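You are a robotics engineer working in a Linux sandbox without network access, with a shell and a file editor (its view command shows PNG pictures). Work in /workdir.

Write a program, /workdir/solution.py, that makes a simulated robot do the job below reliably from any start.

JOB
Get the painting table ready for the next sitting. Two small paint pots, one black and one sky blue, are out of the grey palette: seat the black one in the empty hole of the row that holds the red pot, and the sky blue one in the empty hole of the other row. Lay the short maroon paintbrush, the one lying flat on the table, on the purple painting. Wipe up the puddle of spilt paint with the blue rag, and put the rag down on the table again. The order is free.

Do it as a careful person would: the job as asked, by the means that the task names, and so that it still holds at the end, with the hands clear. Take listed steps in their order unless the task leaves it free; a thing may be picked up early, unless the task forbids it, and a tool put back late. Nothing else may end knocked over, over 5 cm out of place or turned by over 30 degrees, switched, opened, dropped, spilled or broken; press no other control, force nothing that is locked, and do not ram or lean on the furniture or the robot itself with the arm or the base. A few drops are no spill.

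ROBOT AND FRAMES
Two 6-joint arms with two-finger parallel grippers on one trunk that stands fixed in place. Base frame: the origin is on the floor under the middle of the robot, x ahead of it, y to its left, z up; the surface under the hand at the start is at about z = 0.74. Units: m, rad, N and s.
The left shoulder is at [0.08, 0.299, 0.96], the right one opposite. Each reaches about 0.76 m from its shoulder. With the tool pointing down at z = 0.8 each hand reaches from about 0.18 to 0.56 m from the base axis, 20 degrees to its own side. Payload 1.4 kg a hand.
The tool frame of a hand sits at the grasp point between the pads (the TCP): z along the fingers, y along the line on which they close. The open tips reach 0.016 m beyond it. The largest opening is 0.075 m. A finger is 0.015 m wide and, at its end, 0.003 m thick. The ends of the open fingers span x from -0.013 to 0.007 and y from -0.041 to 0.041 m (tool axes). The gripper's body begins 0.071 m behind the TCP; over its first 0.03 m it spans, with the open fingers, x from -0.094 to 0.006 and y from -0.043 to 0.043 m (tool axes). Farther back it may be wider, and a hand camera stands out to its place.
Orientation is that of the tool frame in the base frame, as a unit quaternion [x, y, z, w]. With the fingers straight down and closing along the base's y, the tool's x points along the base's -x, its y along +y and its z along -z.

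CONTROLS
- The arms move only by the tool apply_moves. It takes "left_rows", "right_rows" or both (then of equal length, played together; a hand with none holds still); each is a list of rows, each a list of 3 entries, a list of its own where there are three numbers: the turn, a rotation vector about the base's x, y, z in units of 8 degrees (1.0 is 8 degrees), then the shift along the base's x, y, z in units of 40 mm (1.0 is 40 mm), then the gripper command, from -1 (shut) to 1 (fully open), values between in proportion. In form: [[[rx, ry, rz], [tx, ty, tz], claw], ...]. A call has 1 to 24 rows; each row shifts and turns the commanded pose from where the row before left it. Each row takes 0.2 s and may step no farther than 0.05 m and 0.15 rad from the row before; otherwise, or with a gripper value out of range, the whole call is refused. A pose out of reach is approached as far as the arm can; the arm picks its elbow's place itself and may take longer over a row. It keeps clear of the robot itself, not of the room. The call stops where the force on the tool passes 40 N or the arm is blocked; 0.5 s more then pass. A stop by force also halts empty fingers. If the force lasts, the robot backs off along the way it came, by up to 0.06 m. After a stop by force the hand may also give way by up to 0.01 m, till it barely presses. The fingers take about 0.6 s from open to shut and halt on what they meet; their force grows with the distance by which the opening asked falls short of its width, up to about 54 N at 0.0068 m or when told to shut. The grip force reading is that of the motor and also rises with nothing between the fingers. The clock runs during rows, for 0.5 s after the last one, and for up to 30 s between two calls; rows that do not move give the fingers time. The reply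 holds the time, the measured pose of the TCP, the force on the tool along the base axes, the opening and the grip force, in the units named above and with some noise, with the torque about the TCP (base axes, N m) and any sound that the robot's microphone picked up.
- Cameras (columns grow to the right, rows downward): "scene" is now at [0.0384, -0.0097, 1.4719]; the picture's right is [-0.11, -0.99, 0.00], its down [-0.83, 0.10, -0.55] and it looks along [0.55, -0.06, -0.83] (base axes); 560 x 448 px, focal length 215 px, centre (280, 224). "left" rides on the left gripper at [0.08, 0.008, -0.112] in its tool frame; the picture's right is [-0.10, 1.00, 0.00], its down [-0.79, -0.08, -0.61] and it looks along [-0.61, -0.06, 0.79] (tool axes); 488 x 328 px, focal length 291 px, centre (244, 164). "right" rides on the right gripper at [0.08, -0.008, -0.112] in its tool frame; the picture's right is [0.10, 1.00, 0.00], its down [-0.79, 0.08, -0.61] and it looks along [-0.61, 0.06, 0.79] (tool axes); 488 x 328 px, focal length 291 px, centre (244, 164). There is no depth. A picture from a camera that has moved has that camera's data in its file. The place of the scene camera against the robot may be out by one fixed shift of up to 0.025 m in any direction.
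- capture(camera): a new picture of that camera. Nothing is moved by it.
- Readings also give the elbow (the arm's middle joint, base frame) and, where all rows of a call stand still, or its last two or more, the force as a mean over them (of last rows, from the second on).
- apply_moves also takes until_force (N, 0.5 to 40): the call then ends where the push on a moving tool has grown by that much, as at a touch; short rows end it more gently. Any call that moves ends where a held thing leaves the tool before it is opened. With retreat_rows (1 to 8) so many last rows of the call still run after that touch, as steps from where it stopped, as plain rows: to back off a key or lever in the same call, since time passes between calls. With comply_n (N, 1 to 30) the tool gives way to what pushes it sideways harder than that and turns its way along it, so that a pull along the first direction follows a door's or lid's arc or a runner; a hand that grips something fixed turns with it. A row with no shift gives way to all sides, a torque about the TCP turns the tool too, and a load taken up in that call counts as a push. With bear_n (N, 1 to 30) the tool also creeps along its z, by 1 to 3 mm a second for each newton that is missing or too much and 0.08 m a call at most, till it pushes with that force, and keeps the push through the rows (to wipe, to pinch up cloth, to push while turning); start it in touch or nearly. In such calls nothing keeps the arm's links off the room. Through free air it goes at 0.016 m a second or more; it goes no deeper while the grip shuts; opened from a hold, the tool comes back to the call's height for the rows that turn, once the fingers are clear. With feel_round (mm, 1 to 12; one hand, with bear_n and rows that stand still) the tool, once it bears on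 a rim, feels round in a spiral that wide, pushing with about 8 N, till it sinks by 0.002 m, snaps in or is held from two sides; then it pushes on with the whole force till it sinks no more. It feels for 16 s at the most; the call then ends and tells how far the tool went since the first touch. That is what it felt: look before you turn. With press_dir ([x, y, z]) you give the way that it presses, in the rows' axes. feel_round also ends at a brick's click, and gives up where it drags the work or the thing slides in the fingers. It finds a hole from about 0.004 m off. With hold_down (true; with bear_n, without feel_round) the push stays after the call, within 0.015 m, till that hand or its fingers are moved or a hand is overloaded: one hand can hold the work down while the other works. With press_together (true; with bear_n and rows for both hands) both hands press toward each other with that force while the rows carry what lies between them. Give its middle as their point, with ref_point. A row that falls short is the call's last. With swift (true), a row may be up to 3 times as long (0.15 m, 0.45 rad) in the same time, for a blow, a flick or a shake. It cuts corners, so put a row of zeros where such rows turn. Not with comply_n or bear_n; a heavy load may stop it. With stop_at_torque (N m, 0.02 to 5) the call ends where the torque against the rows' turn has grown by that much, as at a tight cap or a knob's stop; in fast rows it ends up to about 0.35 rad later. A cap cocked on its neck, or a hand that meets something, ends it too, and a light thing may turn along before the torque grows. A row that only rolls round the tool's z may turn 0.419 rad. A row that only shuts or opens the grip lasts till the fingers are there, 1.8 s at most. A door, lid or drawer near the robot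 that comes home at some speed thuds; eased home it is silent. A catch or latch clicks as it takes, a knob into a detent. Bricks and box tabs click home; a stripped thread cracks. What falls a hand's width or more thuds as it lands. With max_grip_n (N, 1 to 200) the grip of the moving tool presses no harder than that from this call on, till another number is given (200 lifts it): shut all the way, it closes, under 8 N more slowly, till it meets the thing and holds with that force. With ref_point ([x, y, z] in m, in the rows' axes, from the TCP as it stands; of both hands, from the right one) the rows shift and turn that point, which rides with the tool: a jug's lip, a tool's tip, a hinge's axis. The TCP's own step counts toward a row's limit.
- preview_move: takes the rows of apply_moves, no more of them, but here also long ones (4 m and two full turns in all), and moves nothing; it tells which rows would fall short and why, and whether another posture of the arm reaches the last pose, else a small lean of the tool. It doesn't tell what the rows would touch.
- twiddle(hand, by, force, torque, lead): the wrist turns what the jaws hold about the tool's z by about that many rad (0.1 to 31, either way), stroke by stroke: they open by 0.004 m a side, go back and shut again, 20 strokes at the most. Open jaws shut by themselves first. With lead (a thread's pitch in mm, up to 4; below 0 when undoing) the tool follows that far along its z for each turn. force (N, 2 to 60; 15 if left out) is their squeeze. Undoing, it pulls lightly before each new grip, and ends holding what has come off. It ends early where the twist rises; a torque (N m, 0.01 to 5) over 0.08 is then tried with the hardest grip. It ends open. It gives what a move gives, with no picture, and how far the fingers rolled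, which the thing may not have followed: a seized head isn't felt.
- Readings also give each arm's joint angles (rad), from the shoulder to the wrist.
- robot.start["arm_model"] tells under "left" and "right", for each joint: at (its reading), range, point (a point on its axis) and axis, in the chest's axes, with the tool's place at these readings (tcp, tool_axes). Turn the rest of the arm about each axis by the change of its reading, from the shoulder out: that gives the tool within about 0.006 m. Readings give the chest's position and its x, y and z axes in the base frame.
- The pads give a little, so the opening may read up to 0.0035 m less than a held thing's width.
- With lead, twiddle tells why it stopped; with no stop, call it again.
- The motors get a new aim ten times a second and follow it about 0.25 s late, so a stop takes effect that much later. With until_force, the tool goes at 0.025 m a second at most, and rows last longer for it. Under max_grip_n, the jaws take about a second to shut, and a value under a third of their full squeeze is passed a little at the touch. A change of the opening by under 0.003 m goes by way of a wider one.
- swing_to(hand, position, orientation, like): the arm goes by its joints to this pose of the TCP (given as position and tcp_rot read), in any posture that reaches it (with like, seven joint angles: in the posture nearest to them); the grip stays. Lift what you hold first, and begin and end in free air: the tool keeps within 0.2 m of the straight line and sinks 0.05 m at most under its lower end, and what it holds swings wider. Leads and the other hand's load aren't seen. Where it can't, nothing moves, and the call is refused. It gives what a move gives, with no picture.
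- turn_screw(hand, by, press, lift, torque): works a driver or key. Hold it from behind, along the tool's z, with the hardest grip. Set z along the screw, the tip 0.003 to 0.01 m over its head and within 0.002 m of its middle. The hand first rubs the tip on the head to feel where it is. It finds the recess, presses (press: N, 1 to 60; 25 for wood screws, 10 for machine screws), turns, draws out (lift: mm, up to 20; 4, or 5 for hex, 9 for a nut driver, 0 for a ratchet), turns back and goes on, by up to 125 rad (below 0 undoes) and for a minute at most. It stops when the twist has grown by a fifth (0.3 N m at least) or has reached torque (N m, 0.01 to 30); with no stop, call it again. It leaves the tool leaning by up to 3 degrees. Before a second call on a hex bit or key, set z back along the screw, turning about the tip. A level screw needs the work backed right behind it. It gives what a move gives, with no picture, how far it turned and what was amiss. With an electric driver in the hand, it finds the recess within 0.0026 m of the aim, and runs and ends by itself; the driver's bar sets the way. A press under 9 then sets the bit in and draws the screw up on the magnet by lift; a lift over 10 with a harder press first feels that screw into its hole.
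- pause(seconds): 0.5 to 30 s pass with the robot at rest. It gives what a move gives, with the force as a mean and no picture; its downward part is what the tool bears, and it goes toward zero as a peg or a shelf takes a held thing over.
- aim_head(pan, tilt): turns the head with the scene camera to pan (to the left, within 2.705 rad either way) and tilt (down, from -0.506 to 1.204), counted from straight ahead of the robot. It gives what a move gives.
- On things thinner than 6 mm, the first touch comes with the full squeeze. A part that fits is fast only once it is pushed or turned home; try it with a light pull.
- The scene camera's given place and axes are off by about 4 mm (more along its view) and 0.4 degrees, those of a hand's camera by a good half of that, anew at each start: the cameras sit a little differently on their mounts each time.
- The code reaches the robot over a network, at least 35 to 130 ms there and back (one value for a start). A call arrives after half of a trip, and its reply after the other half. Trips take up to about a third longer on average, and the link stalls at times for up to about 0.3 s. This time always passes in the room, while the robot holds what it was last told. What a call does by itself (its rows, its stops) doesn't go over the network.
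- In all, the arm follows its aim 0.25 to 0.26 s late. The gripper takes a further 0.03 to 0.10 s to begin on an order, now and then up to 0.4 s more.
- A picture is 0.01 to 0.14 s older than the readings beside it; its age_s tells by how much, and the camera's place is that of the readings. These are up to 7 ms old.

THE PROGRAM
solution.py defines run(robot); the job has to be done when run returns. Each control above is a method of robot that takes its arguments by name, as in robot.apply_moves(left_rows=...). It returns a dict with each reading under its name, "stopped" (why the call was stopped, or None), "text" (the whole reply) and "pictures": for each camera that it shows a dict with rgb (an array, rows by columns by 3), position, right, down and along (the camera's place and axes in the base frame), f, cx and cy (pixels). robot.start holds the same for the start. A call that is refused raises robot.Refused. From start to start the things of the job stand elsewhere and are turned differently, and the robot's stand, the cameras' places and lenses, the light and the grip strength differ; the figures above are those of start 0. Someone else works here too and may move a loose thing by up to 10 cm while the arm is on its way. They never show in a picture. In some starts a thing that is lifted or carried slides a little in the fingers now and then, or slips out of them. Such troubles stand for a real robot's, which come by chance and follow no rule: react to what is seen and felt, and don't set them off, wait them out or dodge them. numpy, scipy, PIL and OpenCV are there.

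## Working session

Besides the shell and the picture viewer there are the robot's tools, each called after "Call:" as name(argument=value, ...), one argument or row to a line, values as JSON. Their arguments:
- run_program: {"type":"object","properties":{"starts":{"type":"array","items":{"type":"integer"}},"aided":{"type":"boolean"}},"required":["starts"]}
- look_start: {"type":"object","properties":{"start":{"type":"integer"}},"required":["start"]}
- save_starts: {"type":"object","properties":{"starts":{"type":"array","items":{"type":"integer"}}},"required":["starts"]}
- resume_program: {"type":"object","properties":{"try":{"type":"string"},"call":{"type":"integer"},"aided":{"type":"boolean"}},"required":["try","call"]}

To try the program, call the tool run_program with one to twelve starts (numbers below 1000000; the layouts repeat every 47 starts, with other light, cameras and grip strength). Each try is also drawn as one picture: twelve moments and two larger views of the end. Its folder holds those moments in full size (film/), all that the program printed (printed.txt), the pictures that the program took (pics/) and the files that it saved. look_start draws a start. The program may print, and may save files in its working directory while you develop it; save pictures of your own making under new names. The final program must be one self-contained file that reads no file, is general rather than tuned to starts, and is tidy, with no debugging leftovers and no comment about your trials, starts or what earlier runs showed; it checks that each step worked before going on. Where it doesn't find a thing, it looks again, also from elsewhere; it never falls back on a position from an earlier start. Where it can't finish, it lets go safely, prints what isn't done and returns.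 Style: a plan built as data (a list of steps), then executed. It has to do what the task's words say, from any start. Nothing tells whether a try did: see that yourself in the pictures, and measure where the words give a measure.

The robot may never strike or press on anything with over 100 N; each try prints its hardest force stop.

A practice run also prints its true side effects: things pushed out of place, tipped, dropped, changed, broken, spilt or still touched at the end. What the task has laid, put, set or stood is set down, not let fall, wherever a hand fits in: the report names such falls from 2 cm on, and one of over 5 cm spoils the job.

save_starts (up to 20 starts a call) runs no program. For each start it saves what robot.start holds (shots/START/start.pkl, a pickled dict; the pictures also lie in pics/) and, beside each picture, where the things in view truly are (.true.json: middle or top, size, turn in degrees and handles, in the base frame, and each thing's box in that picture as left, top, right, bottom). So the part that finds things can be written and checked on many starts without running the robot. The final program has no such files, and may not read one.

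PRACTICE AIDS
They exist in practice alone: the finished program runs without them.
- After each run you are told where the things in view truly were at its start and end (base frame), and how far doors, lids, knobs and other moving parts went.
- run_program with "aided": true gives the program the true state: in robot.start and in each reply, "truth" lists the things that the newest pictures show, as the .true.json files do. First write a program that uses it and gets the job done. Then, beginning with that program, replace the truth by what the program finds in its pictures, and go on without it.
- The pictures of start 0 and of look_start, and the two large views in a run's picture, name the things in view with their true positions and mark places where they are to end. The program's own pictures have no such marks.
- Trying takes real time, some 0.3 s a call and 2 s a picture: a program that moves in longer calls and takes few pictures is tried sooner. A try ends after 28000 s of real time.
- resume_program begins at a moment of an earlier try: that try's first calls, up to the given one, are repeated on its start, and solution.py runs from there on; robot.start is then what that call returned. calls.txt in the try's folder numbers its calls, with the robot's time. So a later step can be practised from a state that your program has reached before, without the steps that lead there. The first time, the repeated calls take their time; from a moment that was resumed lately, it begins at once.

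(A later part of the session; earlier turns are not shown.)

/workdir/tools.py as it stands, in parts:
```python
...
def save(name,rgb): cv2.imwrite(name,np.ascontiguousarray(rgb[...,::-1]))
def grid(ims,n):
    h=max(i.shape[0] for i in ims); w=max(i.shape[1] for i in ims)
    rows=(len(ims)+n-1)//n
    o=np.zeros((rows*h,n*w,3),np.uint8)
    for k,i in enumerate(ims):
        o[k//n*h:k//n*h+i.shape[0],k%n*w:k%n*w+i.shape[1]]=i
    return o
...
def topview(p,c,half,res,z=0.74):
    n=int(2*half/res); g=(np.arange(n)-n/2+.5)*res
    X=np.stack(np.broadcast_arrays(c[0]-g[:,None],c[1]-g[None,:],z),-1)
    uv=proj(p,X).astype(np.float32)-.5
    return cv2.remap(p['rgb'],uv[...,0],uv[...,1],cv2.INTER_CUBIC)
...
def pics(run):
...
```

```bash
cd /workdir && cat src/g_job.py src/z_run.py; cat dbg.py only.py ov.py tools.py
```

```text
# ---------------------------------------------------------------- keeping track of the table

class Survey:
    """What one picture shows of the job's things; each is None where it is not found."""

    def __init__(self, job, view, overview=None):
        self.job, self.view, self.overview = job, view, overview or self
        self.pots = {}

    @cached_property
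    def top(self):
        return work_area(self.view, 0.0025, BRUSH_THICKNESS / 2)

    @cached_property
    def palette(self):
        return find_palette(self.view)

    @cached_property
    def painting(self):
        return find_painting(work_area(self.view, 0.003, PAINTING_TOP))

    @cached_property
    def rag(self):
        mask = rag_mask(self.top)
        return self.top.points[mask] if mask.sum() * self.top.step ** 2 > 0.004 else None

    def open_table(self, top):
        """The table within reach, without the palette and the painting."""
        palette, painting = self.overview.palette, self.overview.painting
        free = top.table & np.any([top.near(arm.chain.base, 0.74) for arm in self.job.arms], axis=0)
        if palette:
            free &= ~palette.covers(top.points, 0.0)
        return free & (painting.margin(top.points) < -0.006) if painting else free

    @cached_property
    def brush(self):
        return find_brush(self.top, self.open_table(self.top) & ~grown(rag_mask(self.top), 4))

    @cached_property
    def puddle(self):
        return find_puddle(self.top, self.open_table(self.top))

    def pot(self, paint):
        if paint not in self.pots:
            top = work_area(self.view, 0.002, POT_HEIGHT)
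            self.pots[paint] = find_pot(top, paint, self.open_table(top) & ~rag_mask(top))
        return self.pots[paint]

    def obstacles(self, but):
        """Points on the outlines of what stands on the table, but for one thing."""
        parts = [rim + POT_RIM * circle(24) for rim in map(self.pot, {BLACK, SKY_BLUE} - {but}) if rim is not None]
        if self.palette:
            parts.append(self.top.points[self.palette.covers(self.top.points, 0.003)][::3])
        if self.brush and but != "brush":
            parts.append(np.linspace(*self.brush.ends(), 40))
        if self.rag is not None and but != "rag":
            parts.append(self.rag[::5])
        return np.concatenate(parts + [np.zeros((0, 3))])


class Job:
    """The robot, and what it has learnt about the table so far."""

    def __init__(self, robot):
        self.robot, self.readings = robot, dict(robot.start)
        self.arms = [Arm(robot, side, self.readings) for side in ("left", "right")]
        self.camera_shift = np.zeros(3)
        self.holes = {}
        self.seated = set()
        self.latest = None

    def look_round(self, pan, tilt):
        for arm in self.arms:
            arm.park()
        self.readings.update(self.robot.aim_head(pan=pan, tilt=tilt))
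        view = scene_view({**self.readings, **self.robot.capture(camera="scene")}, self.arms)
        view.origin += self.camera_shift
        return view

    @property
    def survey(self):
        """The scene camera's view of the table since the arms last worked on it."""
        if self.latest is None:
            self.latest = Survey(self, self.look_round(0.0, 1.0))
        return self.latest

    def surveys(self):
        """The overview, and then views from elsewhere: with the head turned, and from the hands."""
        yield self.survey
        for pan, tilt in ((0.5, 1.15), (-0.5, 1.15)):
            yield Survey(self, self.look_round(pan, tilt), self.survey)
        for arm in self.arms:
            inward = -np.sign(arm.chain.base[1])
            for x, across, tilt in ((0.4, 0.15, 0.1), (0.24, 0.2, -0.3), (0.24, 0.0, -0.3)):
                arm.set_fingers(MAX_OPENING)
                arm.leave_park(at_height((x, arm.chain.base[1] + inward * across), 0.2), tool_axes(0.0, tilt))
                view = arm.look()
                arm.park()
                yield Survey(self, view, self.survey)

    def find(self, name, seek):
        for survey in self.surveys():
            if seek(survey) is not None:
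                return seek(survey)
        raise Trouble(f"{name} is not to be seen")

    def find_palette(self):
        """The palette, with the holes that are still to be filled."""
        palette = self.find("the palette", lambda survey: survey.palette)
        if not self.holes:
            self.holes = {row: hole_in_row(palette, row)[0] for row in (RED_ROW, OTHER_ROW)}
        palette.empty = tuple(cell for row, cell in self.holes.items() if row not in self.seated)
        return palette

    def nearest_arm(self, point):
        return min(self.arms, key=lambda arm: length(flat(point - arm.chain.base)))


# ---------------------------------------------------------------- the pots

def match_cameras(job):
    """Sees the palette with a hand's camera too, and so learns how far the scene camera's place is out."""
    palette, scene = job.find_palette(), job.survey.view
    holes = np.mean([palette.cell(cell) for cell in job.holes.values()], axis=0)
    arm = job.nearest_arm(holes)
    out = flat(holes - arm.chain.base)
    arm.set_fingers(MAX_OPENING)
    arm.leave_park(at_height(holes - unit(out) * max(length(out) - 0.52, 0.03), 0.11), tool_axes(heading_of(out), 0.4))
    values = locate_palette(arm.look(), palette, arm.position, np.zeros(6), 0.06)
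    if values is None:
        raise Trouble("the hand's camera does not show the palette where the scene camera did")
    start = np.r_[0, 0, 0, -flat(values[3:])]
    palette.middle = palette.middle + start[3:]
    values, _, _ = fit_edges(edge_image(scene), lambda v: palette_outline(scene.corrected(v, palette.middle), palette),
                             start, np.array([0.002, 0.002, 0.03, 0.015, 0.015, 0.015]), (2, 2, 1.5, 1.5))
    job.camera_shift, job.matched = job.camera_shift + values[3:], True


@dataclass
class HeldPot:
    """A pot in a hand: the middle of its rim and its axes in the tool frame."""
    arm: Arm
    paint: Paint
    rim: np.ndarray
    axes: np.ndarray

    def see(self, view):
        """Measures the pot anew, since it may have slid, and hides it in the view."""
        position, hand = self.arm.pose
        fit = fit_pot(view, self.paint, position + hand @ self.rim, hand @ self.axes, (0.004, 0.1))
        if fit:
            self.rim, self.axes = (fit[0] - position) @ hand, hand.T @ fit[1]
        body = [self.rim + (radius * circle(12) - depth * UP) @ self.axes.T
                for radius, depth in ((POT_RIM, 0), (POT_FOOT, POT_HEIGHT))]
        view.hide_hull(position + np.concatenate(body) @ hand.T, 3)
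        return fit is not None

    @property
    def foot(self):
        return self.rim - POT_HEIGHT * self.axes[:, 2]


def pick_pot(arm, paint, rim, axes):
    """Closes in on a pot by the hand's camera and grips it across its rim."""
    back = unit(UP - axes[:, 2])
    arm.set_fingers(POT_OPENING)
    if arm.parked:
        arm.leave_park(rim - axes @ RIM_IN_HAND - 0.05 * axes[:, 2] + 0.025 * UP, axes)
    for reach, gap in ((0.05, 0.04), (0.02, 0.018), (0.015, 0.0), (0.012, 0.0), (0.012, 0.0), (0.012, None)):
        fit = locate_pot(arm.look(), paint, rim, reach)
        if fit is None:
            raise Trouble("the pot is no longer where it was seen")
        (rim, pot_axes), (position, hand) = fit, arm.pose
        target = rim - hand @ RIM_IN_HAND
        if gap is None or (length(flat(target - position)) < 0.003 and abs(target[2] - position[2]) < 0.002):
            break
        if not arm.chain.reaches(target, axes):
            raise Trouble("the pot stands out of this grasp's reach")
        if gap > 0.03:
            arm.glide(target + gap * back)
        else:
            arm.settle(target + gap * back, 0.0015, 3)
    arm.close_on("the pot", 0.03, 0.042, 20)
    held = HeldPot(arm, paint, (rim - position) @ hand * [1, 0, 1], hand.T @ pot_axes)
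    arm.rise(0.036)
    held.see(arm.look())
    return held


def lower_into_hole(held, palette, cell, axes):
    """Steers the pot's foot into a hole by the hand's camera; returns the last correction of that camera."""
    arm, values = held.arm, np.zeros(6)

    def mouth(reach):
        """Where the TCP would read with the foot in the middle of the hole's mouth."""
        view = arm.look()
        held.see(view)
        found = locate_palette(view, palette, arm.position, values, reach)
        if found is None:
            raise Trouble("the palette is not where it was seen")
        values[:] = found
        position = palette.cell(cell) - values[3:] - turn(values[:3]) @ arm.pose[1] @ held.foot
        if not arm.chain.reaches(position, axes):
            raise Trouble("the hole is out of this grasp's reach")
        return position

    arm.carry(palette.cell(cell) - axes @ held.foot + 0.02 * UP + 0.04 * flat(unit(flat(axes[:, 0]))), axes)
    target = mouth(0.12)
    arm.glide(arm.aim[0] + flat(target - arm.position) + max(target[2] + 0.02 - arm.position[2], 0) * UP)
    for _ in range(3):
        arm.settle(target + 0.014 * UP, 0.002, 2)
        target = mouth(0.016)
        for _ in range(3):
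            arm.settle(target + 0.005 * UP, 0.001)
            target = mouth(0.008)
            if length(flat(target - arm.position)) < 0.0016:
                break
        arm.settle(target - 0.001 * UP, 0.0015, 2)
        arm.touch_down(target - 0.006 * UP)
        target = mouth(0.008)
        if length(flat(target - arm.position)) < 0.004 and arm.position[2] < target[2] - 0.001:
            return values
        arm.rise(0.018 + arm.slack / 2)
    raise Trouble("the pot does not go into its hole")


def pot_on_palette(arm, paint, palette, cell, values):
    """How the pot that was let go stands: whether it is seated, and where its rim reads."""
    view = arm.look()
    palette.empty = tuple(other for other in palette.empty if other != cell)
    values = locate_palette(view, palette, arm.position, values, 0.016)
    seat = palette.cell(cell, SEATED_RIM)
    fit = values is not None and locate_pot(view.corrected(values, arm.position), paint, seat, 0.025)
    if not fit:
        raise Trouble("the pot is not to be seen in its hole")
    rim, axes = fit
    return length(rim - seat) < 0.004 and axes[2, 2] > math.cos(0.12), rim - values[3:]


def seat_pot(job, paint, row):
    palette = job.find_palette()
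    rim = job.find("the pot", lambda survey: survey.pot(paint))
    cell = job.holes[row]
    neighbours = np.concatenate([palette.cell(i) + POT_RIM * circle(24) for i in range(len(CELLS)) if i != cell])
    plan = plan_pot_move(job.arms, rim, job.survey.obstacles(paint), palette.cell(cell, SEATED_RIM + 0.005), neighbours)
    if plan is None:
        return bring_pot_nearer(job, paint, rim, palette.cell(cell))
    arm, pick_axes, seat_axes = plan
    held = pick_pot(arm, paint, rim, pick_axes)
    values = lower_into_hole(held, palette, cell, seat_axes)
    arm.release(2 * POT_RIM + 0.007)
    arm.rise(0.03)
    arm.set_fingers(POT_OPENING)
    arm.glide(arm.aim[0] + 0.02 * flat(unit(flat(seat_axes[:, 0]))) + 0.005 * UP)
    seated, rim = pot_on_palette(arm, paint, palette, cell, values)
    if not seated:
        raise Trouble("the pot sits askew")
    job.seated.add(row)


def pot_is_seated(job, paint, row):
    return row in job.seated


def bring_pot_nearer(job, paint, rim, hole):
    """Moves a pot that no grasp takes straight to its hole to a free place on the way."""
    survey, base = job.survey, job.nearest_arm(hole).chain.base
    top, obstacles = survey.top, survey.obstacles(paint)
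    free = survey.open_table(top) & is_table(np.nan_to_num(top.tone)) & (warmth(top) < 0.015)
    free = grown(grown(grown(free, 2), -2), -0.04 / top.step) & top.near(base, 0.45) & (top.points[..., 0] > 0.31)
    spots = top.points[::8, ::8][free[::8, ::8]]
    for spot in sorted(spots, key=lambda spot: length(spot - rim))[:12]:
        plan = plan_pot_move(job.arms, rim, obstacles, at_height(spot, POT_HEIGHT), obstacles)
        if plan:
            arm, pick_axes, place_axes = plan
            pick_pot(arm, paint, rim, pick_axes)
            arm.taken_from = at_height(spot, arm.taken_from[0][2] - TABLE_Z), place_axes
            return arm.let_go()
    raise Trouble("the pot is out of reach")


# ---------------------------------------------------------------- the plan

@dataclass
class Step:
    name: str
    do: object
    is_done: object
    arguments: tuple = ()
    tries: int = 6


PLAN = [
    Step("match the cameras on the palette", match_cameras, lambda job: hasattr(job, "matched"), tries=2),
    Step("seat the black pot in the red pot's row", seat_pot, pot_is_seated, (BLACK, RED_ROW)),
    Step("seat the sky blue pot in the other row", seat_pot, pot_is_seated, (SKY_BLUE, OTHER_ROW)),
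]


def attempt(job, step):
    """One try at a step; afterwards the hands are empty and the table has to be looked at anew."""
    try:
        step.do(job, *step.arguments)
    except (Trouble, job.robot.Refused) as trouble:
        print(f"{step.name}: {trouble}")
        for arm in job.arms:
            arm.let_go()
    job.latest = None


def run(robot):
    job = Job(robot)
    for step in PLAN:
        for _ in range(step.tries):
            if step.is_done(job, *step.arguments):
                break
            attempt(job, step)
    for arm in job.arms:
        arm.park()

# ---- debugging wrapper
import pickle, os, time, traceback
np.set_printoptions(suppress=True,linewidth=200)
LOG=[]; TR=open('trace.txt','w'); CLOCK=[0]; NP=[0]; NC=[0]
def note(*a): print('%5.1f c%d'%(CLOCK[0],NC[0]),*a,file=TR,flush=True)
def mm(v): return '['+' '.join('%.1f'%x for x in np.asarray(v)*1e3)+']'
def dg(v): return '['+' '.join('%.1f'%x for x in np.degrees(v))+']'
class Spy:
    def __init__(s,robot): s.robot=robot; s.start=robot.start; s.Refused=robot.Refused
    def __getattr__(s,name):
        f=getattr(s.robot,name)
        def call(**kw):
            r=f(**kw); d=dict(r); NC[0]+=1; CLOCK[0]=d.get('clock',CLOCK[0])
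            if name=='capture': NP[0]+=1
            if d.get('stopped'): note('STOPPED',d['stopped'])
            if 'sound' in d or 'thud' in d['text']: note('SOUND',d.get('sound') or d['text'][-150:])
            LOG.append(('shot' if name=='capture' else 'move',d)); return r
        return call
def dump(): pickle.dump(LOG,open('log.pkl','wb'))
def thing(r,name):
    for t in r['truth']:
        if t['name']==name: return t
def overlay(view,pixels,tag,col=(0,255,0)):
    if not hasattr(view,'im'): view.im=[cv2.resize(view.rgb.astype(np.uint8),None,fx=2,fy=2,interpolation=cv2.INTER_CUBIC),NP[0]-1]
    for x in np.clip(pixels,-999,9999): cv2.circle(view.im[0],tuple((x*2-.5).round().astype(int).tolist()),1,col,-1)
    cv2.imwrite('ov_%03d.jpg'%view.im[1],view.im[0][::-1,::-1,::-1] if view.rgb.shape[0]<400 else view.im[0][...,::-1])
def wrap_fn(name,after,owner=None):
    f=getattr(owner,name) if owner else globals()[name]
    def g(*a,**k):
        r=f(*a,**k); after(r,*a,**k); return r
    if owner: setattr(owner,name,g)
    else: globals()[name]=g
def _pal(r,view,palette,pivot,start,reach):
    note(' p%d palette'%(NP[0]-1),None if r is None else dg(r[:3])+mm(r[3:]),'%.2f %d %d'%getattr(view,'info',(0,0,0)) if len(getattr(view,'info',()))==3 else '')
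    overlay(view,np.zeros((0,2)) if r is None else palette_outline(view.corrected(r,pivot),palette)[0],'')
def _pot(r,view,paint,rim,axes,spread):
    note(' p%d pot'%(NP[0]-1),None if r is None else mm(r[0])+dg(r[1][:2,2]),'%d %d'%view.info,'%.2f'%getattr(view,'score',0))
    overlay(view,cup_outline(view,rim,POT_RIM,0,axes)[0] if r is None else cup_outline(view,r[0],POT_RIM,0,r[1])[0],'',(255,0,0) if r is None else (255,255,0))
wrap_fn('locate_palette',_pal); wrap_fn('fit_pot',_pot)
wrap_fn('settle',lambda r,a,p,*x:note('settle',mm(p),'err',mm(a.position-p),'lag',mm(a.position-a.aim[0])),Arm)
wrap_fn('touch_down',lambda r,a,p:note('touch',mm(p),'err',mm(a.position-p),'lag',mm(a.position-a.aim[0])),Arm)
wrap_fn('grip',lambda r,a,o,*x:note('grip',o,'->',a.opening,a.readings[a.side+'_finger_force'],mm(a.position)),Arm)
wrap_fn('see',lambda r,h,v:note('   held',mm(h.rim),dg(h.axes[:,2]),'tcp',mm(h.arm.position)),HeldPot)
wrap_fn('match_cameras',lambda r,j:note('shift',mm(j.camera_shift)))
def _eul(R): h,l,t=Rotation.from_matrix(R@about('y',-math.pi)).as_euler('ZXY'); return 'h%.2f t%.2f l%.2f'%(h,-t,l)
wrap_fn('plan_pot_move',lambda r,arms,rim,o,goal,*a:note('plan',mm(rim),mm(goal),r and (r[0].side,_eul(r[1]),_eul(r[2]))))
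for _s in PLAN: _s.do=globals()[_s.do.__name__]
_print=print
def print(*a,**k):
    if 'file' not in k: _print('%5.1f c%d'%(CLOCK[0],NC[0]),'PRINT',*a,file=TR,flush=True)
    _print(*a,**k)
_run=run
def run(robot):
    try: _run(Spy(robot))
    finally: dump()
wrap_fn('camera_offset',lambda r,*a:note('   camoff',None if r is None else mm(r)) if r is None or NP[0]<5 else 0)
for _s in PLAN: _s.tries=2
import sys,glob,cv2,numpy as np
from tools import grid
run=glob.glob(f'/workdir/runs/{sys.argv[1]}')[0]; ims=[]
for k in sys.argv[2].split(','):
    f=f'{run}/ov_{int(k):03d}.jpg'; im=cv2.imread(f)
    if im is None:
        import pickle; L=[r for t,r in pickle.load(open(run+'/log.pkl','rb')) if t=='shot']; p=list(L[int(k)]['pictures'].values())[0]['rgb']; im=cv2.resize(p,None,fx=2,fy=2,interpolation=cv2.INTER_CUBIC)[...,::-1]
        if p.shape[0]<400: im=im[::-1,::-1]
    im=np.ascontiguousarray(im[170:656,190:790] if im.shape[0]<800 else im[200:686,180:900]); cv2.putText(im,k,(4,20),0,.7,(0,255,0),2); ims.append(im)
cv2.imwrite('/workdir/tmp/a.png',grid(ims,3))
import pickle, json, numpy as np, cv2
def load(s): return pickle.load(open(f'/workdir/shots/{s}/start.pkl','rb'))
def truth(s):
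    d={}
    for c in ['scene','left','right']:
        for t in json.load(open(f'/workdir/shots/{s}/pics/000_{c}.true.json'))['things']:
            d.setdefault(t['name'],t)
    return d
def save(name,rgb): cv2.imwrite(name,np.ascontiguousarray(rgb[...,::-1]))
def grid(ims,n):
    h=max(i.shape[0] for i in ims); w=max(i.shape[1] for i in ims)
    rows=(len(ims)+n-1)//n
    o=np.zeros((rows*h,n*w,3),np.uint8)
    for k,i in enumerate(ims):
        o[k//n*h:k//n*h+i.shape[0],k%n*w:k%n*w+i.shape[1]]=i
    return o
def proj(p,X):
    X=np.asarray(X,float)-np.asarray(p['position']); z=X@np.asarray(p['along'])
    return np.stack([p['cx']+p['f']*(X@np.asarray(p['right']))/z,p['cy']+p['f']*(X@np.asarray(p['down']))/z],-1)
def topview(p,c,half,res,z=0.74):
    n=int(2*half/res); g=(np.arange(n)-n/2+.5)*res
    X=np.stack(np.broadcast_arrays(c[0]-g[:,None],c[1]-g[None,:],z),-1)
    uv=proj(p,X).astype(np.float32)-.5
    return cv2.remap(p['rgb'],uv[...,0],uv[...,1],cv2.INTER_CUBIC)
import glob,os
def last(n=1): return sorted(glob.glob('/workdir/runs/*'))[-n:]
def pics(run):
    L=pickle.load(open(run+'/log.pkl','rb'))
    from scipy.spatial.transform import Rotation
    st={k:v for k,v in load(int(run.split('start')[1].split('_')[0])%47).items() if k!='pictures'}; out=[]
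    for t,r in L:
        if t=='move':
            if 'qc' in r: st[r['side']+'_position']=r['p']; st[r['side']+'_tcp_rot']=Rotation.from_matrix(r['R']).as_quat()
            else: st.update(r)
        else:
            for c,p in r['pictures'].items(): out.append((t,c,p,{**st,**r}))
    return out
def sheet(run,name,n=4,sel=None,crop=None):
    ims=[]
    for k,(t,c,p,r) in enumerate(pics(run)):
        if sel is not None and k not in sel: continue
        im=p['rgb'][::-1,::-1].copy() if c!='scene' else p['rgb'][60:388,36:524].copy()
        cv2.putText(im,f'{k} {t}',(4,322),0,.5,(0,255,0),1); ims.append(im)
    save(name,grid(ims,n))
```

```bash
cd /workdir && cat runs/011_start4/trace.txt | cut -c1-170 | head -120; python ov.py '011_start4' 3,6,10,13,14,19,22,25,28
```

```text
 19.6 c10    camoff [1.0 -0.3 -3.0]
 19.6 c10  p1 palette [-1.9 1.3 1.1][-2.5 6.6 -0.9] 0.93 317 260
 19.6 c10 shift [1.3 -8.4 0.0]
 28.4 c15 plan [479.0 37.0 755.0] [641.2 -55.7 763.5] ('right', 'h0.68 t0.77 l0.00', 'h-0.00 t0.77 l0.00')
 41.1 c19    camoff None
 41.1 c19  p3 pot [480.0 42.1 760.0][-1.2 -3.4] 96 66 1.10
 42.2 c21  p4 pot [477.4 41.5 760.1][-0.7 -3.2] 96 67 1.15
 43.3 c22 settle [468.3 34.2 783.3] err [-0.1 -0.2 -0.7] lag [-1.6 -2.8 2.8]
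 43.3 c23  p5 pot [477.2 42.7 760.6][-0.2 -2.0] 96 63 1.20
 44.4 c24 settle [473.5 39.7 767.1] err [0.4 -0.3 -0.6] lag [-1.1 -3.1 2.2]
 44.4 c25  p6 pot [474.9 39.9 761.0][-0.2 -2.9] 96 73 1.21
 47.0 c28 settle [471.2 36.9 767.5] err [0.1 0.1 -2.2] lag [3.0 1.3 -1.9]
 47.0 c29  p7 pot [475.9 40.0 761.6][-0.0 -2.7] 96 72 1.16
 49.5 c32 settle [472.1 36.9 768.0] err [-2.2 -1.7 -2.7] lag [-1.5 -2.1 -8.7]
 49.5 c33  p8 pot [475.8 39.1 761.7][0.1 -2.5] 96 73 1.19
 52.5 c34 grip 0 -> 0.037 16.0 [469.5 34.8 765.8]
 53.4 c36  p9 pot [474.8 39.1 787.6][0.1 -2.5] 52 46 0.00
 53.4 c36    held [-2.9 0.9 7.2] [-37.8 -2.0 -43.0] tcp [469.9 34.0 790.9]
 56.2 c38  p10 pot [599.2 -53.9 794.4][-3.4 -3.0] 52 31 0.00
 56.2 c38    held [-3.4 0.0 7.1] [-37.5 -2.6 -43.3] tcp [591.8 -54.0 797.1]
 56.2 c38  p10 palette [-2.4 1.5 1.3][-1.4 0.2 -4.1] 0.79 317 227
 59.7 c40 settle [634.7 -56.2 791.0] err [1.5 -1.3 1.7] lag [2.3 0.8 7.5]
 59.7 c41  p11 pot [644.2 -57.8 791.2][1.5 -5.2] 53 31 0.00
 59.7 c41    held [-4.6 -0.3 6.7] [-41.1 -5.1 -39.6] tcp [636.2 -57.5 792.7]
 59.7 c41  p11 palette [-2.5 1.4 0.6][1.8 -1.7 -6.1] 0.80 358 262
 61.7 c43 settle [632.2 -54.4 782.8] err [-0.3 -0.3 0.2] lag [2.7 -0.6 9.0]
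 61.7 c44  p12 pot [639.9 -55.5 781.3][1.5 -4.9] 52 28 0.00
 61.7 c44    held [-4.5 -0.8 6.8] [-41.0 -4.8 -39.7] tcp [631.9 -54.7 783.0]
 61.7 c44  p12 palette [-2.3 1.3 2.1][4.3 -3.9 -6.5] 0.74 318 200
 62.9 c45 settle [629.7 -51.9 783.3] err [-0.1 0.9 -1.4] lag [2.6 0.3 7.6]
 62.9 c46  p13 pot [637.7 -51.8 780.5][1.6 -4.8] 53 28 0.00
 62.9 c46    held [-4.8 -0.9 6.6] [-41.0 -4.6 -39.8] tcp [629.6 -51.0 781.9]
 62.9 c46  p13 palette [-2.3 1.3 1.5][3.4 -3.8 -6.2] 0.74 320 211
 66.1 c48 settle [630.5 -51.9 776.7] err [1.4 1.0 1.5] lag [4.8 2.5 10.6]
 68.7 c50 touch [630.5 -51.9 771.7] err [1.9 1.5 6.1] lag [6.9 4.0 16.2]
 68.7 c51  p14 pot [640.5 -51.0 776.7][0.3 -6.3] 53 28 0.00
 68.7 c51    held [-4.9 -0.6 6.6] [-40.9 -5.6 -39.7] tcp [632.4 -50.4 777.8]
 68.7 c51  p14 palette [-2.6 1.5 3.6][-0.0 -2.4 -5.4] 0.75 281 184
 72.0 c54 settle [633.6 -54.2 790.6] err [-1.1 -1.4 -0.3] lag [0.3 1.8 6.6]
 72.0 c55  p15 pot [640.5 -56.0 788.9][1.3 -7.1] 54 27 0.00
 72.0 c55    held [-4.7 -0.4 6.6] [-40.7 -6.9 -39.7] tcp [632.5 -55.6 790.3]
 72.0 c55  p15 palette [-2.5 1.4 1.8][1.2 -1.5 -6.2] 0.80 342 237
 73.3 c56 settle [632.8 -55.2 782.7] err [0.1 -0.3 -0.2] lag [0.4 1.5 6.4]
 73.3 c57  p16 pot None 53 26 0.00
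 73.3 c57    held [-4.7 -0.4 6.6] [-40.7 -6.9 -39.7] tcp [632.9 -55.5 782.5]
 73.3 c57  p16 palette [-2.2 1.1 3.3][2.2 -1.3 -6.7] 0.76 318 198
 75.3 c59 settle [631.7 -55.6 777.2] err [2.2 0.5 1.4] lag [4.2 2.3 9.9]
 77.9 c61 touch [631.7 -55.6 772.2] err [2.5 1.9 5.7] lag [6.5 4.5 15.2]
 77.9 c62  p17 pot [642.3 -54.8 776.7][0.1 -6.3] 54 27 0.00
 77.9 c62    held [-4.8 -1.1 6.6] [-40.9 -5.6 -39.7] tcp [634.2 -53.7 777.9]
 77.9 c62  p17 palette [-2.3 0.4 3.6][5.3 -2.3 -7.1] 0.74 289 167
 80.9 c65 settle [628.0 -53.9 792.3] err [2.1 0.6 8.0] lag [1.5 0.2 4.7]
 80.9 c66  p18 pot [637.8 -51.8 801.3][-4.9 -9.3] 54 35 0.00
 80.9 c66    held [-6.2 1.5 4.7] [-36.0 -9.1 -43.6] tcp [630.1 -53.3 800.3]
 80.9 c66  p18 palette [-2.4 1.3 2.4][2.4 -5.2 -6.5] 0.86 363 269
 83.2 c68 settle [630.3 -54.2 780.5] err [0.8 0.1 -1.0] lag [2.8 1.3 8.2]
 83.2 c69  p19 pot [638.2 -55.5 777.0][-1.5 -7.4] 54 32 0.00
 83.2 c69    held [-3.3 -1.4 6.8] [-38.9 -7.1 -41.4] tcp [631.1 -54.1 779.5]
 83.2 c69  p19 palette [-3.5 1.1 2.0][11.0 -3.1 -9.5] 0.75 280 147
 87.0 c73 settle [623.0 -52.3 787.0] err [-2.2 -0.4 2.9] lag [-1.4 -2.2 -6.2]
 87.0 c74  p20 pot None 55 27 0.00
 87.0 c74    held [-3.3 -1.4 6.8] [-38.9 -7.1 -41.4] tcp [620.8 -52.7 789.9]
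 87.0 c74  p20 palette [-2.8 1.6 1.4][4.3 -3.8 -7.2] 0.80 328 223
 89.8 c77 settle [630.2 -51.5 784.9] err [-0.8 0.1 -0.2] lag [0.7 1.8 5.1]
 89.8 c78  p21 pot [636.8 -52.0 783.6][0.7 -4.7] 53 29 0.00
 89.8 c78    held [-4.5 -0.5 6.0] [-40.6 -4.7 -40.2] tcp [629.4 -51.4 784.7]
 89.8 c78  p21 palette [-2.4 1.1 2.5][4.4 -1.2 -6.5] 0.77 323 207
 92.0 c80 settle [629.9 -54.9 776.7] err [1.6 1.4 1.7] lag [3.5 4.7 10.3]
 93.5 c82 touch [629.9 -54.9 771.7] err [2.3 1.7 6.2] lag [6.0 6.5 15.8]
 93.5 c83  p22 pot [639.6 -54.2 776.6][-0.6 -5.2] 52 26 0.00
 93.5 c83    held [-4.2 -1.0 6.3] [-40.7 -4.5 -40.1] tcp [632.2 -53.2 777.9]
 93.5 c83  p22 palette [-2.8 0.7 3.2][8.5 -0.3 -7.9] 0.74 281 151
 95.1 c84 PRINT seat the black pot in the red pot's row: the pot does not go into its hole
105.2 c94 touch [469.9 35.2 765.3] err [1.6 2.4 -0.5] lag [5.7 2.9 12.5]
106.4 c95 grip 0.049 -> 0.0492 0.1 [473.1 36.4 764.2]
116.1 c101 plan [479.0 39.0 755.0] [641.5 -52.8 763.5] ('right', 'h0.68 t0.77 l0.00', 'h0.00 t0.77 l0.00')
128.6 c105  p24 pot [482.4 45.3 760.4][-0.3 -3.2] 96 70 1.16
129.8 c107  p25 pot [479.9 45.3 760.3][-0.2 -2.9] 96 69 1.18
132.5 c110 settle [470.9 38.0 783.4] err [1.8 1.6 1.5] lag [1.1 0.5 4.9]
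132.5 c111  p26 pot [481.9 47.0 761.0][2.4 0.1] 96 61 1.22
135.2 c114 settle [478.1 43.9 767.4] err [1.8 1.8 1.4] lag [1.3 1.0 5.8]
135.2 c115  p27 pot [478.2 42.5 761.1][0.1 -2.9] 96 76 1.22
137.8 c118 settle [474.4 39.4 767.5] err [-0.9 -1.1 -2.0] lag [3.0 3.3 -0.1]
137.8 c119  p28 pot [480.0 41.5 762.2][-0.3 -2.7] 96 75 1.14
140.3 c122 settle [476.2 38.4 768.5] err [-2.4 -1.7 -0.9] lag [-4.9 -1.0 -6.2]
140.3 c123  p29 pot [481.1 41.3 762.1][0.0 -2.5] 96 73 1.23
143.2 c124 grip 0 -> 0.0372 16.2 [475.7 36.7 768.9]
144.1 c126  p30 pot [480.3 41.4 787.8][-0.0 -2.7] 55 46 0.00
144.1 c126    held [-0.6 0.5 11.1] [-37.8 -1.9 -43.0] tcp [474.4 35.9 795.5]
146.6 c128  p31 pot [600.2 -48.8 797.5][0.8 -2.4] 54 32 0.00
146.6 c128    held [-2.4 1.5 10.0] [-40.7 -1.9 -40.2] tcp [591.4 -50.4 802.9]
146.6 c128  p31 palette [-2.6 1.5 0.3][1.2 2.7 -4.6] 0.81 336 254
150.6 c131 settle [632.3 -56.8 794.3] err [-1.2 -1.4 -1.7] lag [-1.3 -1.6 3.6]
150.6 c132  p32 pot [639.9 -56.1 787.4][1.1 -2.0] 56 34 0.00
150.6 c132    held [-2.7 2.1 9.8] [-40.7 -2.0 -40.3] tcp [631.1 -58.2 792.6]
150.6 c132  p32 palette [-2.7 1.5 -0.3][3.5 -0.3 -6.1] 0.80 340 247
152.5 c134 settle [629.9 -54.0 786.5] err [0.4 0.4 0.3] lag [-1.2 -2.4 4.2]
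152.5 c135  p33 pot [639.0 -51.2 781.4][1.1 -1.7] 56 32 0.00
152.5 c135    held [-2.5 2.3 9.9] [-40.6 -1.7 -40.4] tcp [630.3 -53.6 786.8]
152.5 c135  p33 palette [-2.6 1.6 -0.4][4.1 -1.4 -5.5] 0.78 327 244
154.6 c137 settle [629.5 -53.1 780.2] err [2.3 0.9 2.2] lag [2.4 -0.1 8.8]
159.4 c141 touch [629.5 -53.1 775.2] err [4.0 1.9 2.7] lag [7.3 3.5 16.3]
159.4 c142  p34 pot [642.5 -47.4 773.5][1.2 -2.3] 58 32 0.00
159.4 c142    held [-3.1 3.7 9.6] [-41.8 -1.5 -39.2] tcp [633.5 -51.2 777.9]
159.4 c142  p34 palette [-2.4 1.5 0.7][3.1 -0.0 -5.3] 0.73 285 193
162.8 c145 settle [630.3 -56.4 794.1] err [-1.3 0.3 -0.1] lag [0.1 2.1 3.6]
162.8 c146  p35 pot [637.7 -54.0 788.7][1.5 -2.3] 56 32 0.00
162.8 c146    held [-2.6 2.1 9.9] [-40.9 -2.4 -40.1] tcp [629.0 -56.1 794.0]
162.8 c146  p35 palette [-2.7 1.6 -0.6][4.0 2.7 -6.4] 0.81 339 260
164.7 c148 settle [629.7 -57.1 787.1] err [-0.2 0.2 1.1] lag [0.7 3.0 9.1]
164.7 c149  p36 pot [638.5 -54.5 783.6][2.7 -3.0] 56 29 0.00
164.7 c149    held [-3.1 2.3 9.6] [-42.0 -2.7 -38.9] tcp [629.5 -56.9 788.2]
164.7 c149  p36 palette [-2.7 1.6 -0.7][4.1 3.0 -5.8] 0.78 330 253
165.8 c150 settle [629.6 -57.8 779.7] err [0.9 0.1 1.6] lag [1.6 3.1 10.7]
169.4 c154 touch [629.6 -57.8 774.7] err [2.8 1.0 2.5] lag [6.8 4.7 18.6]
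169.4 c155  p37 pot None 56 27 0.00
169.4 c155    held [-3.1 2.3 9.6] [-42.0 -2.7 -38.9] tcp [632.4 -56.8 777.2]
169.4 c155  p37 palette [-2.0 1.4 1.3][2.5 3.6 -4.8] 0.72 280 166
171.8 c156 grip 0.045 -> 0.0452 0.5 [633.9 -57.6 779.0]
174.2 c159    camoff None
```

View /workdir/start0/pics/000_scene.png

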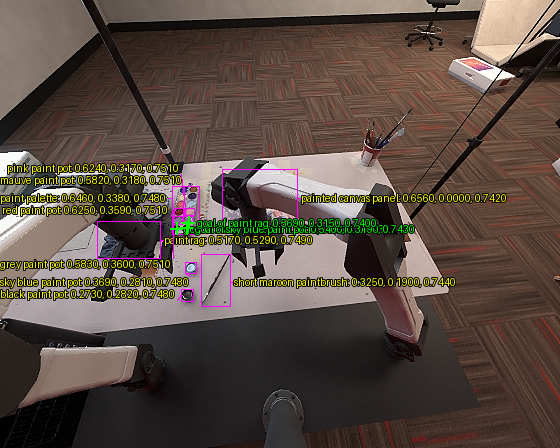

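View /workdir/tmp/a.png

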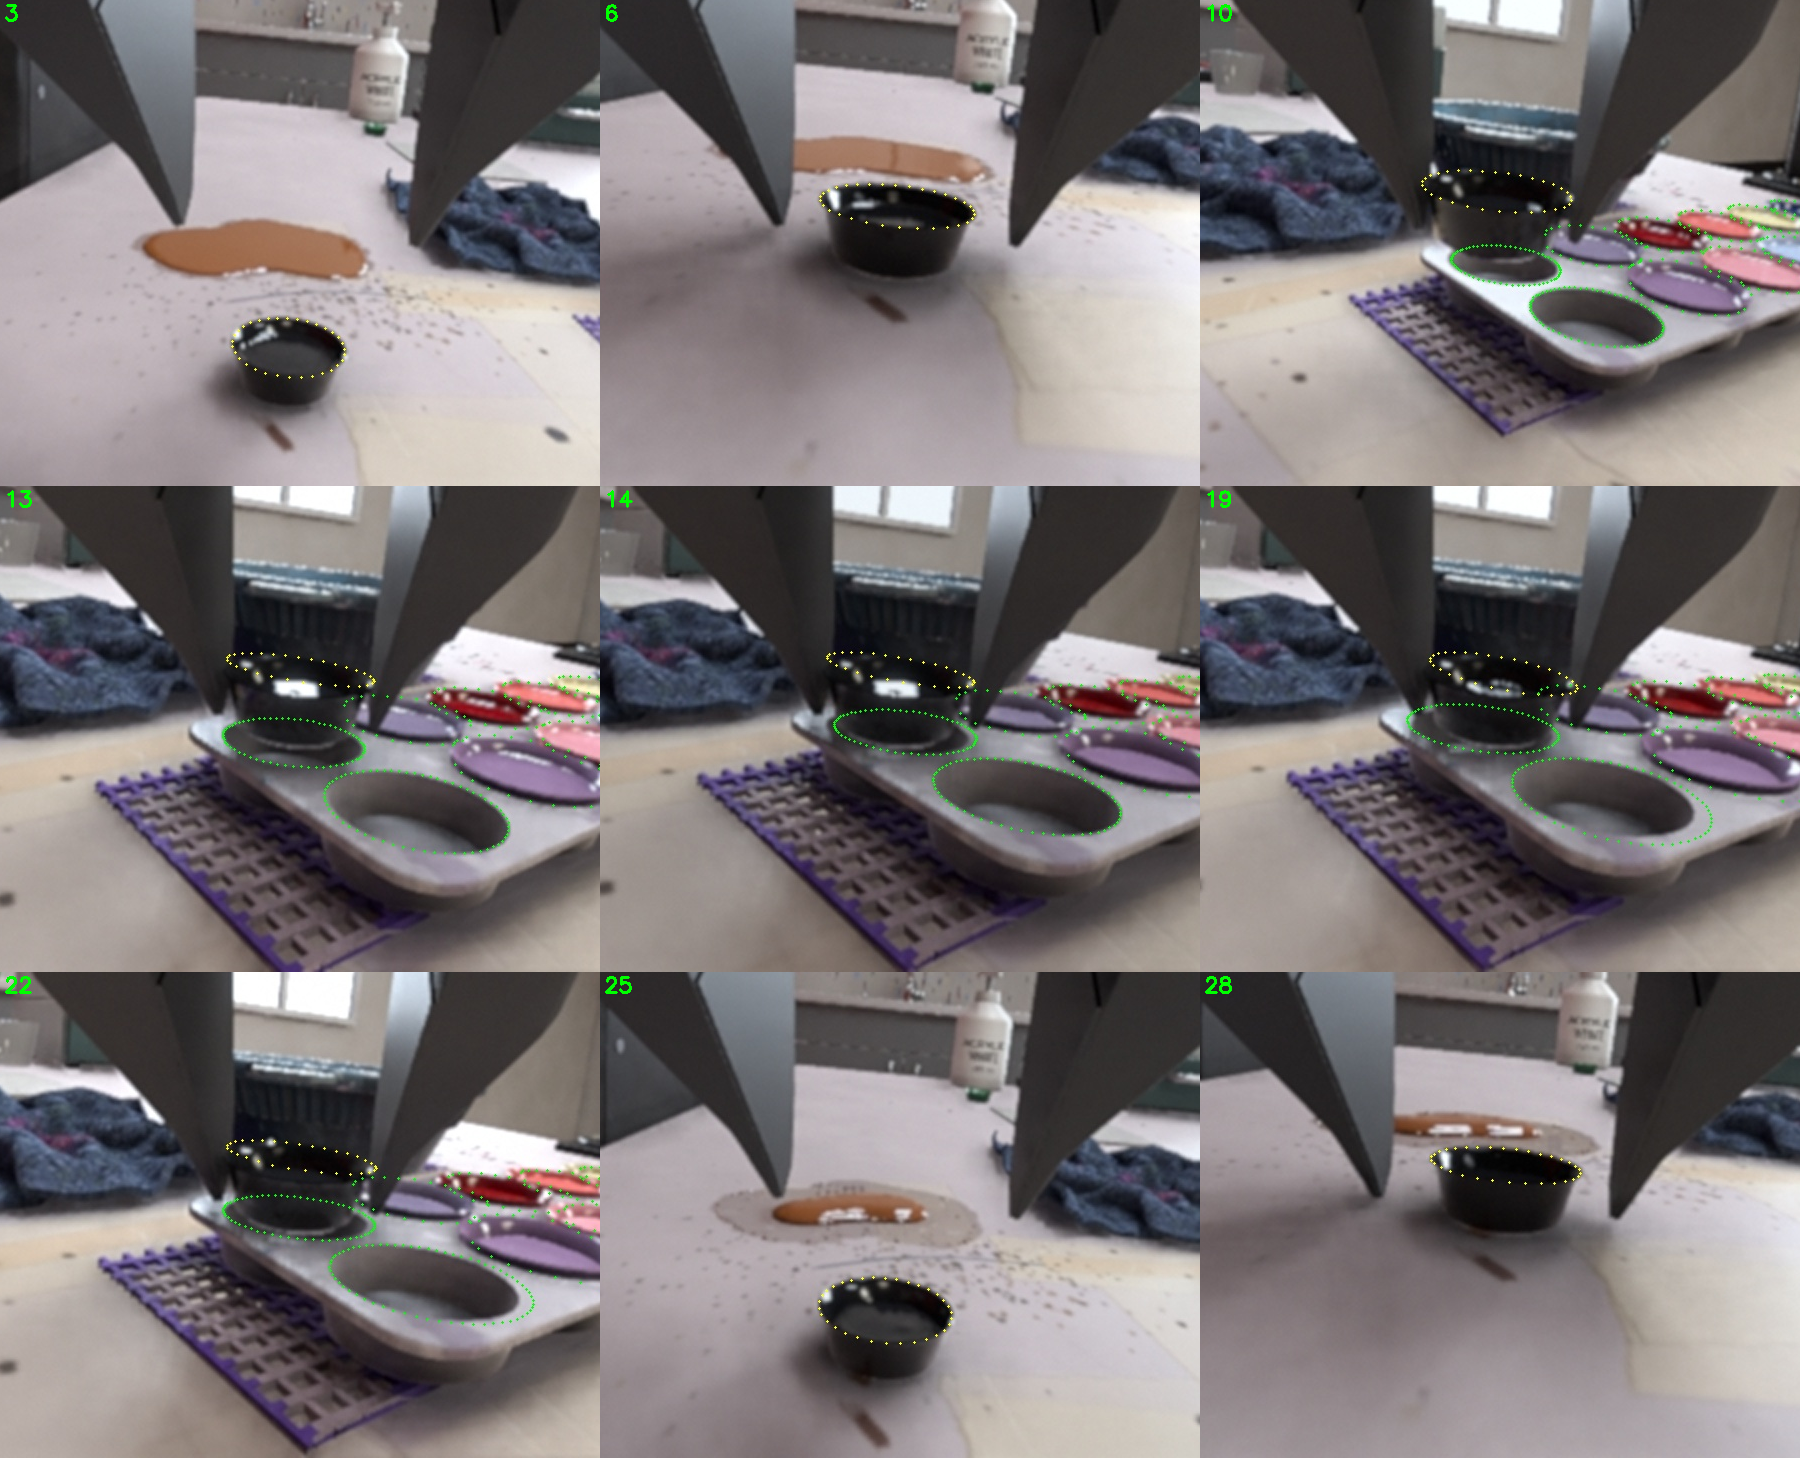

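```bash
cd /workdir && ls runs runs/011_start4 runs/011_start4/film; cat runs/011_start4/printed.txt | head -40; cat > t.py <<'E'
from tools import *
import sys
ims=[]
for run,c in (('runs/011_start4',(0.6,0.17)),('runs/011_start0',(0.4,0.47))):
  for t,cam,p,r in pics(run):
    if cam=='scene':
        im=topview(p,c,0.2,0.001); cv2.putText(im,'%.0f'%r['clock'],(4,20),0,.7,(0,255,0),2); ims.append(im)
save('tmp/a.png',grid(ims,4))
E
python t.py
```

```text
runs:
004_start0
005_start4
006_start0
006_start4
007_start1
007_start10
007_start11
007_start12
007_start18
007_start19
007_start3
007_start32
007_start44
007_start45
007_start54
007_start9
008_start0
008_start4
009_start4
010_start0
011_start0
011_start4

runs/011_start4:
calls.txt
film
film.png
log.pkl
ov_001.jpg
ov_003.jpg
ov_004.jpg
ov_005.jpg
ov_006.jpg
ov_007.jpg
ov_008.jpg
ov_009.jpg
ov_010.jpg
ov_011.jpg
ov_012.jpg
ov_013.jpg
ov_014.jpg
ov_015.jpg
ov_016.jpg
ov_017.jpg
ov_018.jpg
ov_019.jpg
ov_020.jpg
ov_021.jpg
ov_022.jpg
ov_024.jpg
ov_025.jpg
ov_026.jpg
ov_027.jpg
ov_028.jpg
ov_029.jpg
ov_030.jpg
ov_031.jpg
ov_032.jpg
ov_033.jpg
ov_034.jpg
ov_035.jpg
ov_036.jpg
ov_037.jpg
ov_038.jpg
ov_040.jpg
ov_041.jpg
ov_042.jpg
ov_043.jpg
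ov_044.jpg
ov_045.jpg
ov_046.jpg
ov_047.jpg
ov_048.jpg
ov_049.jpg
ov_050.jpg
ov_051.jpg
ov_052.jpg
ov_053.jpg
ov_054.jpg
ov_055.jpg
ov_056.jpg
ov_057.jpg
ov_058.jpg
ov_059.jpg
ov_061.jpg
ov_062.jpg
ov_063.jpg
ov_064.jpg
ov_065.jpg
ov_066.jpg
ov_067.jpg
ov_068.jpg
ov_069.jpg
ov_070.jpg
ov_071.jpg
ov_072.jpg
pics
printed.txt
solution.py
trace.txt

runs/011_start4/film:
00_0s.png
01_25s.png
02_48s.png
03_70s.png
04_91s.png
05_116s.png
06_139s.png
07_172s.png
08_203s.png
09_252s.png
10_297s.png
11_359s.png
seat the black pot in the red pot's row: the pot does not go into its hole
seat the sky blue pot in the other row: the pot does not go into its hole
```

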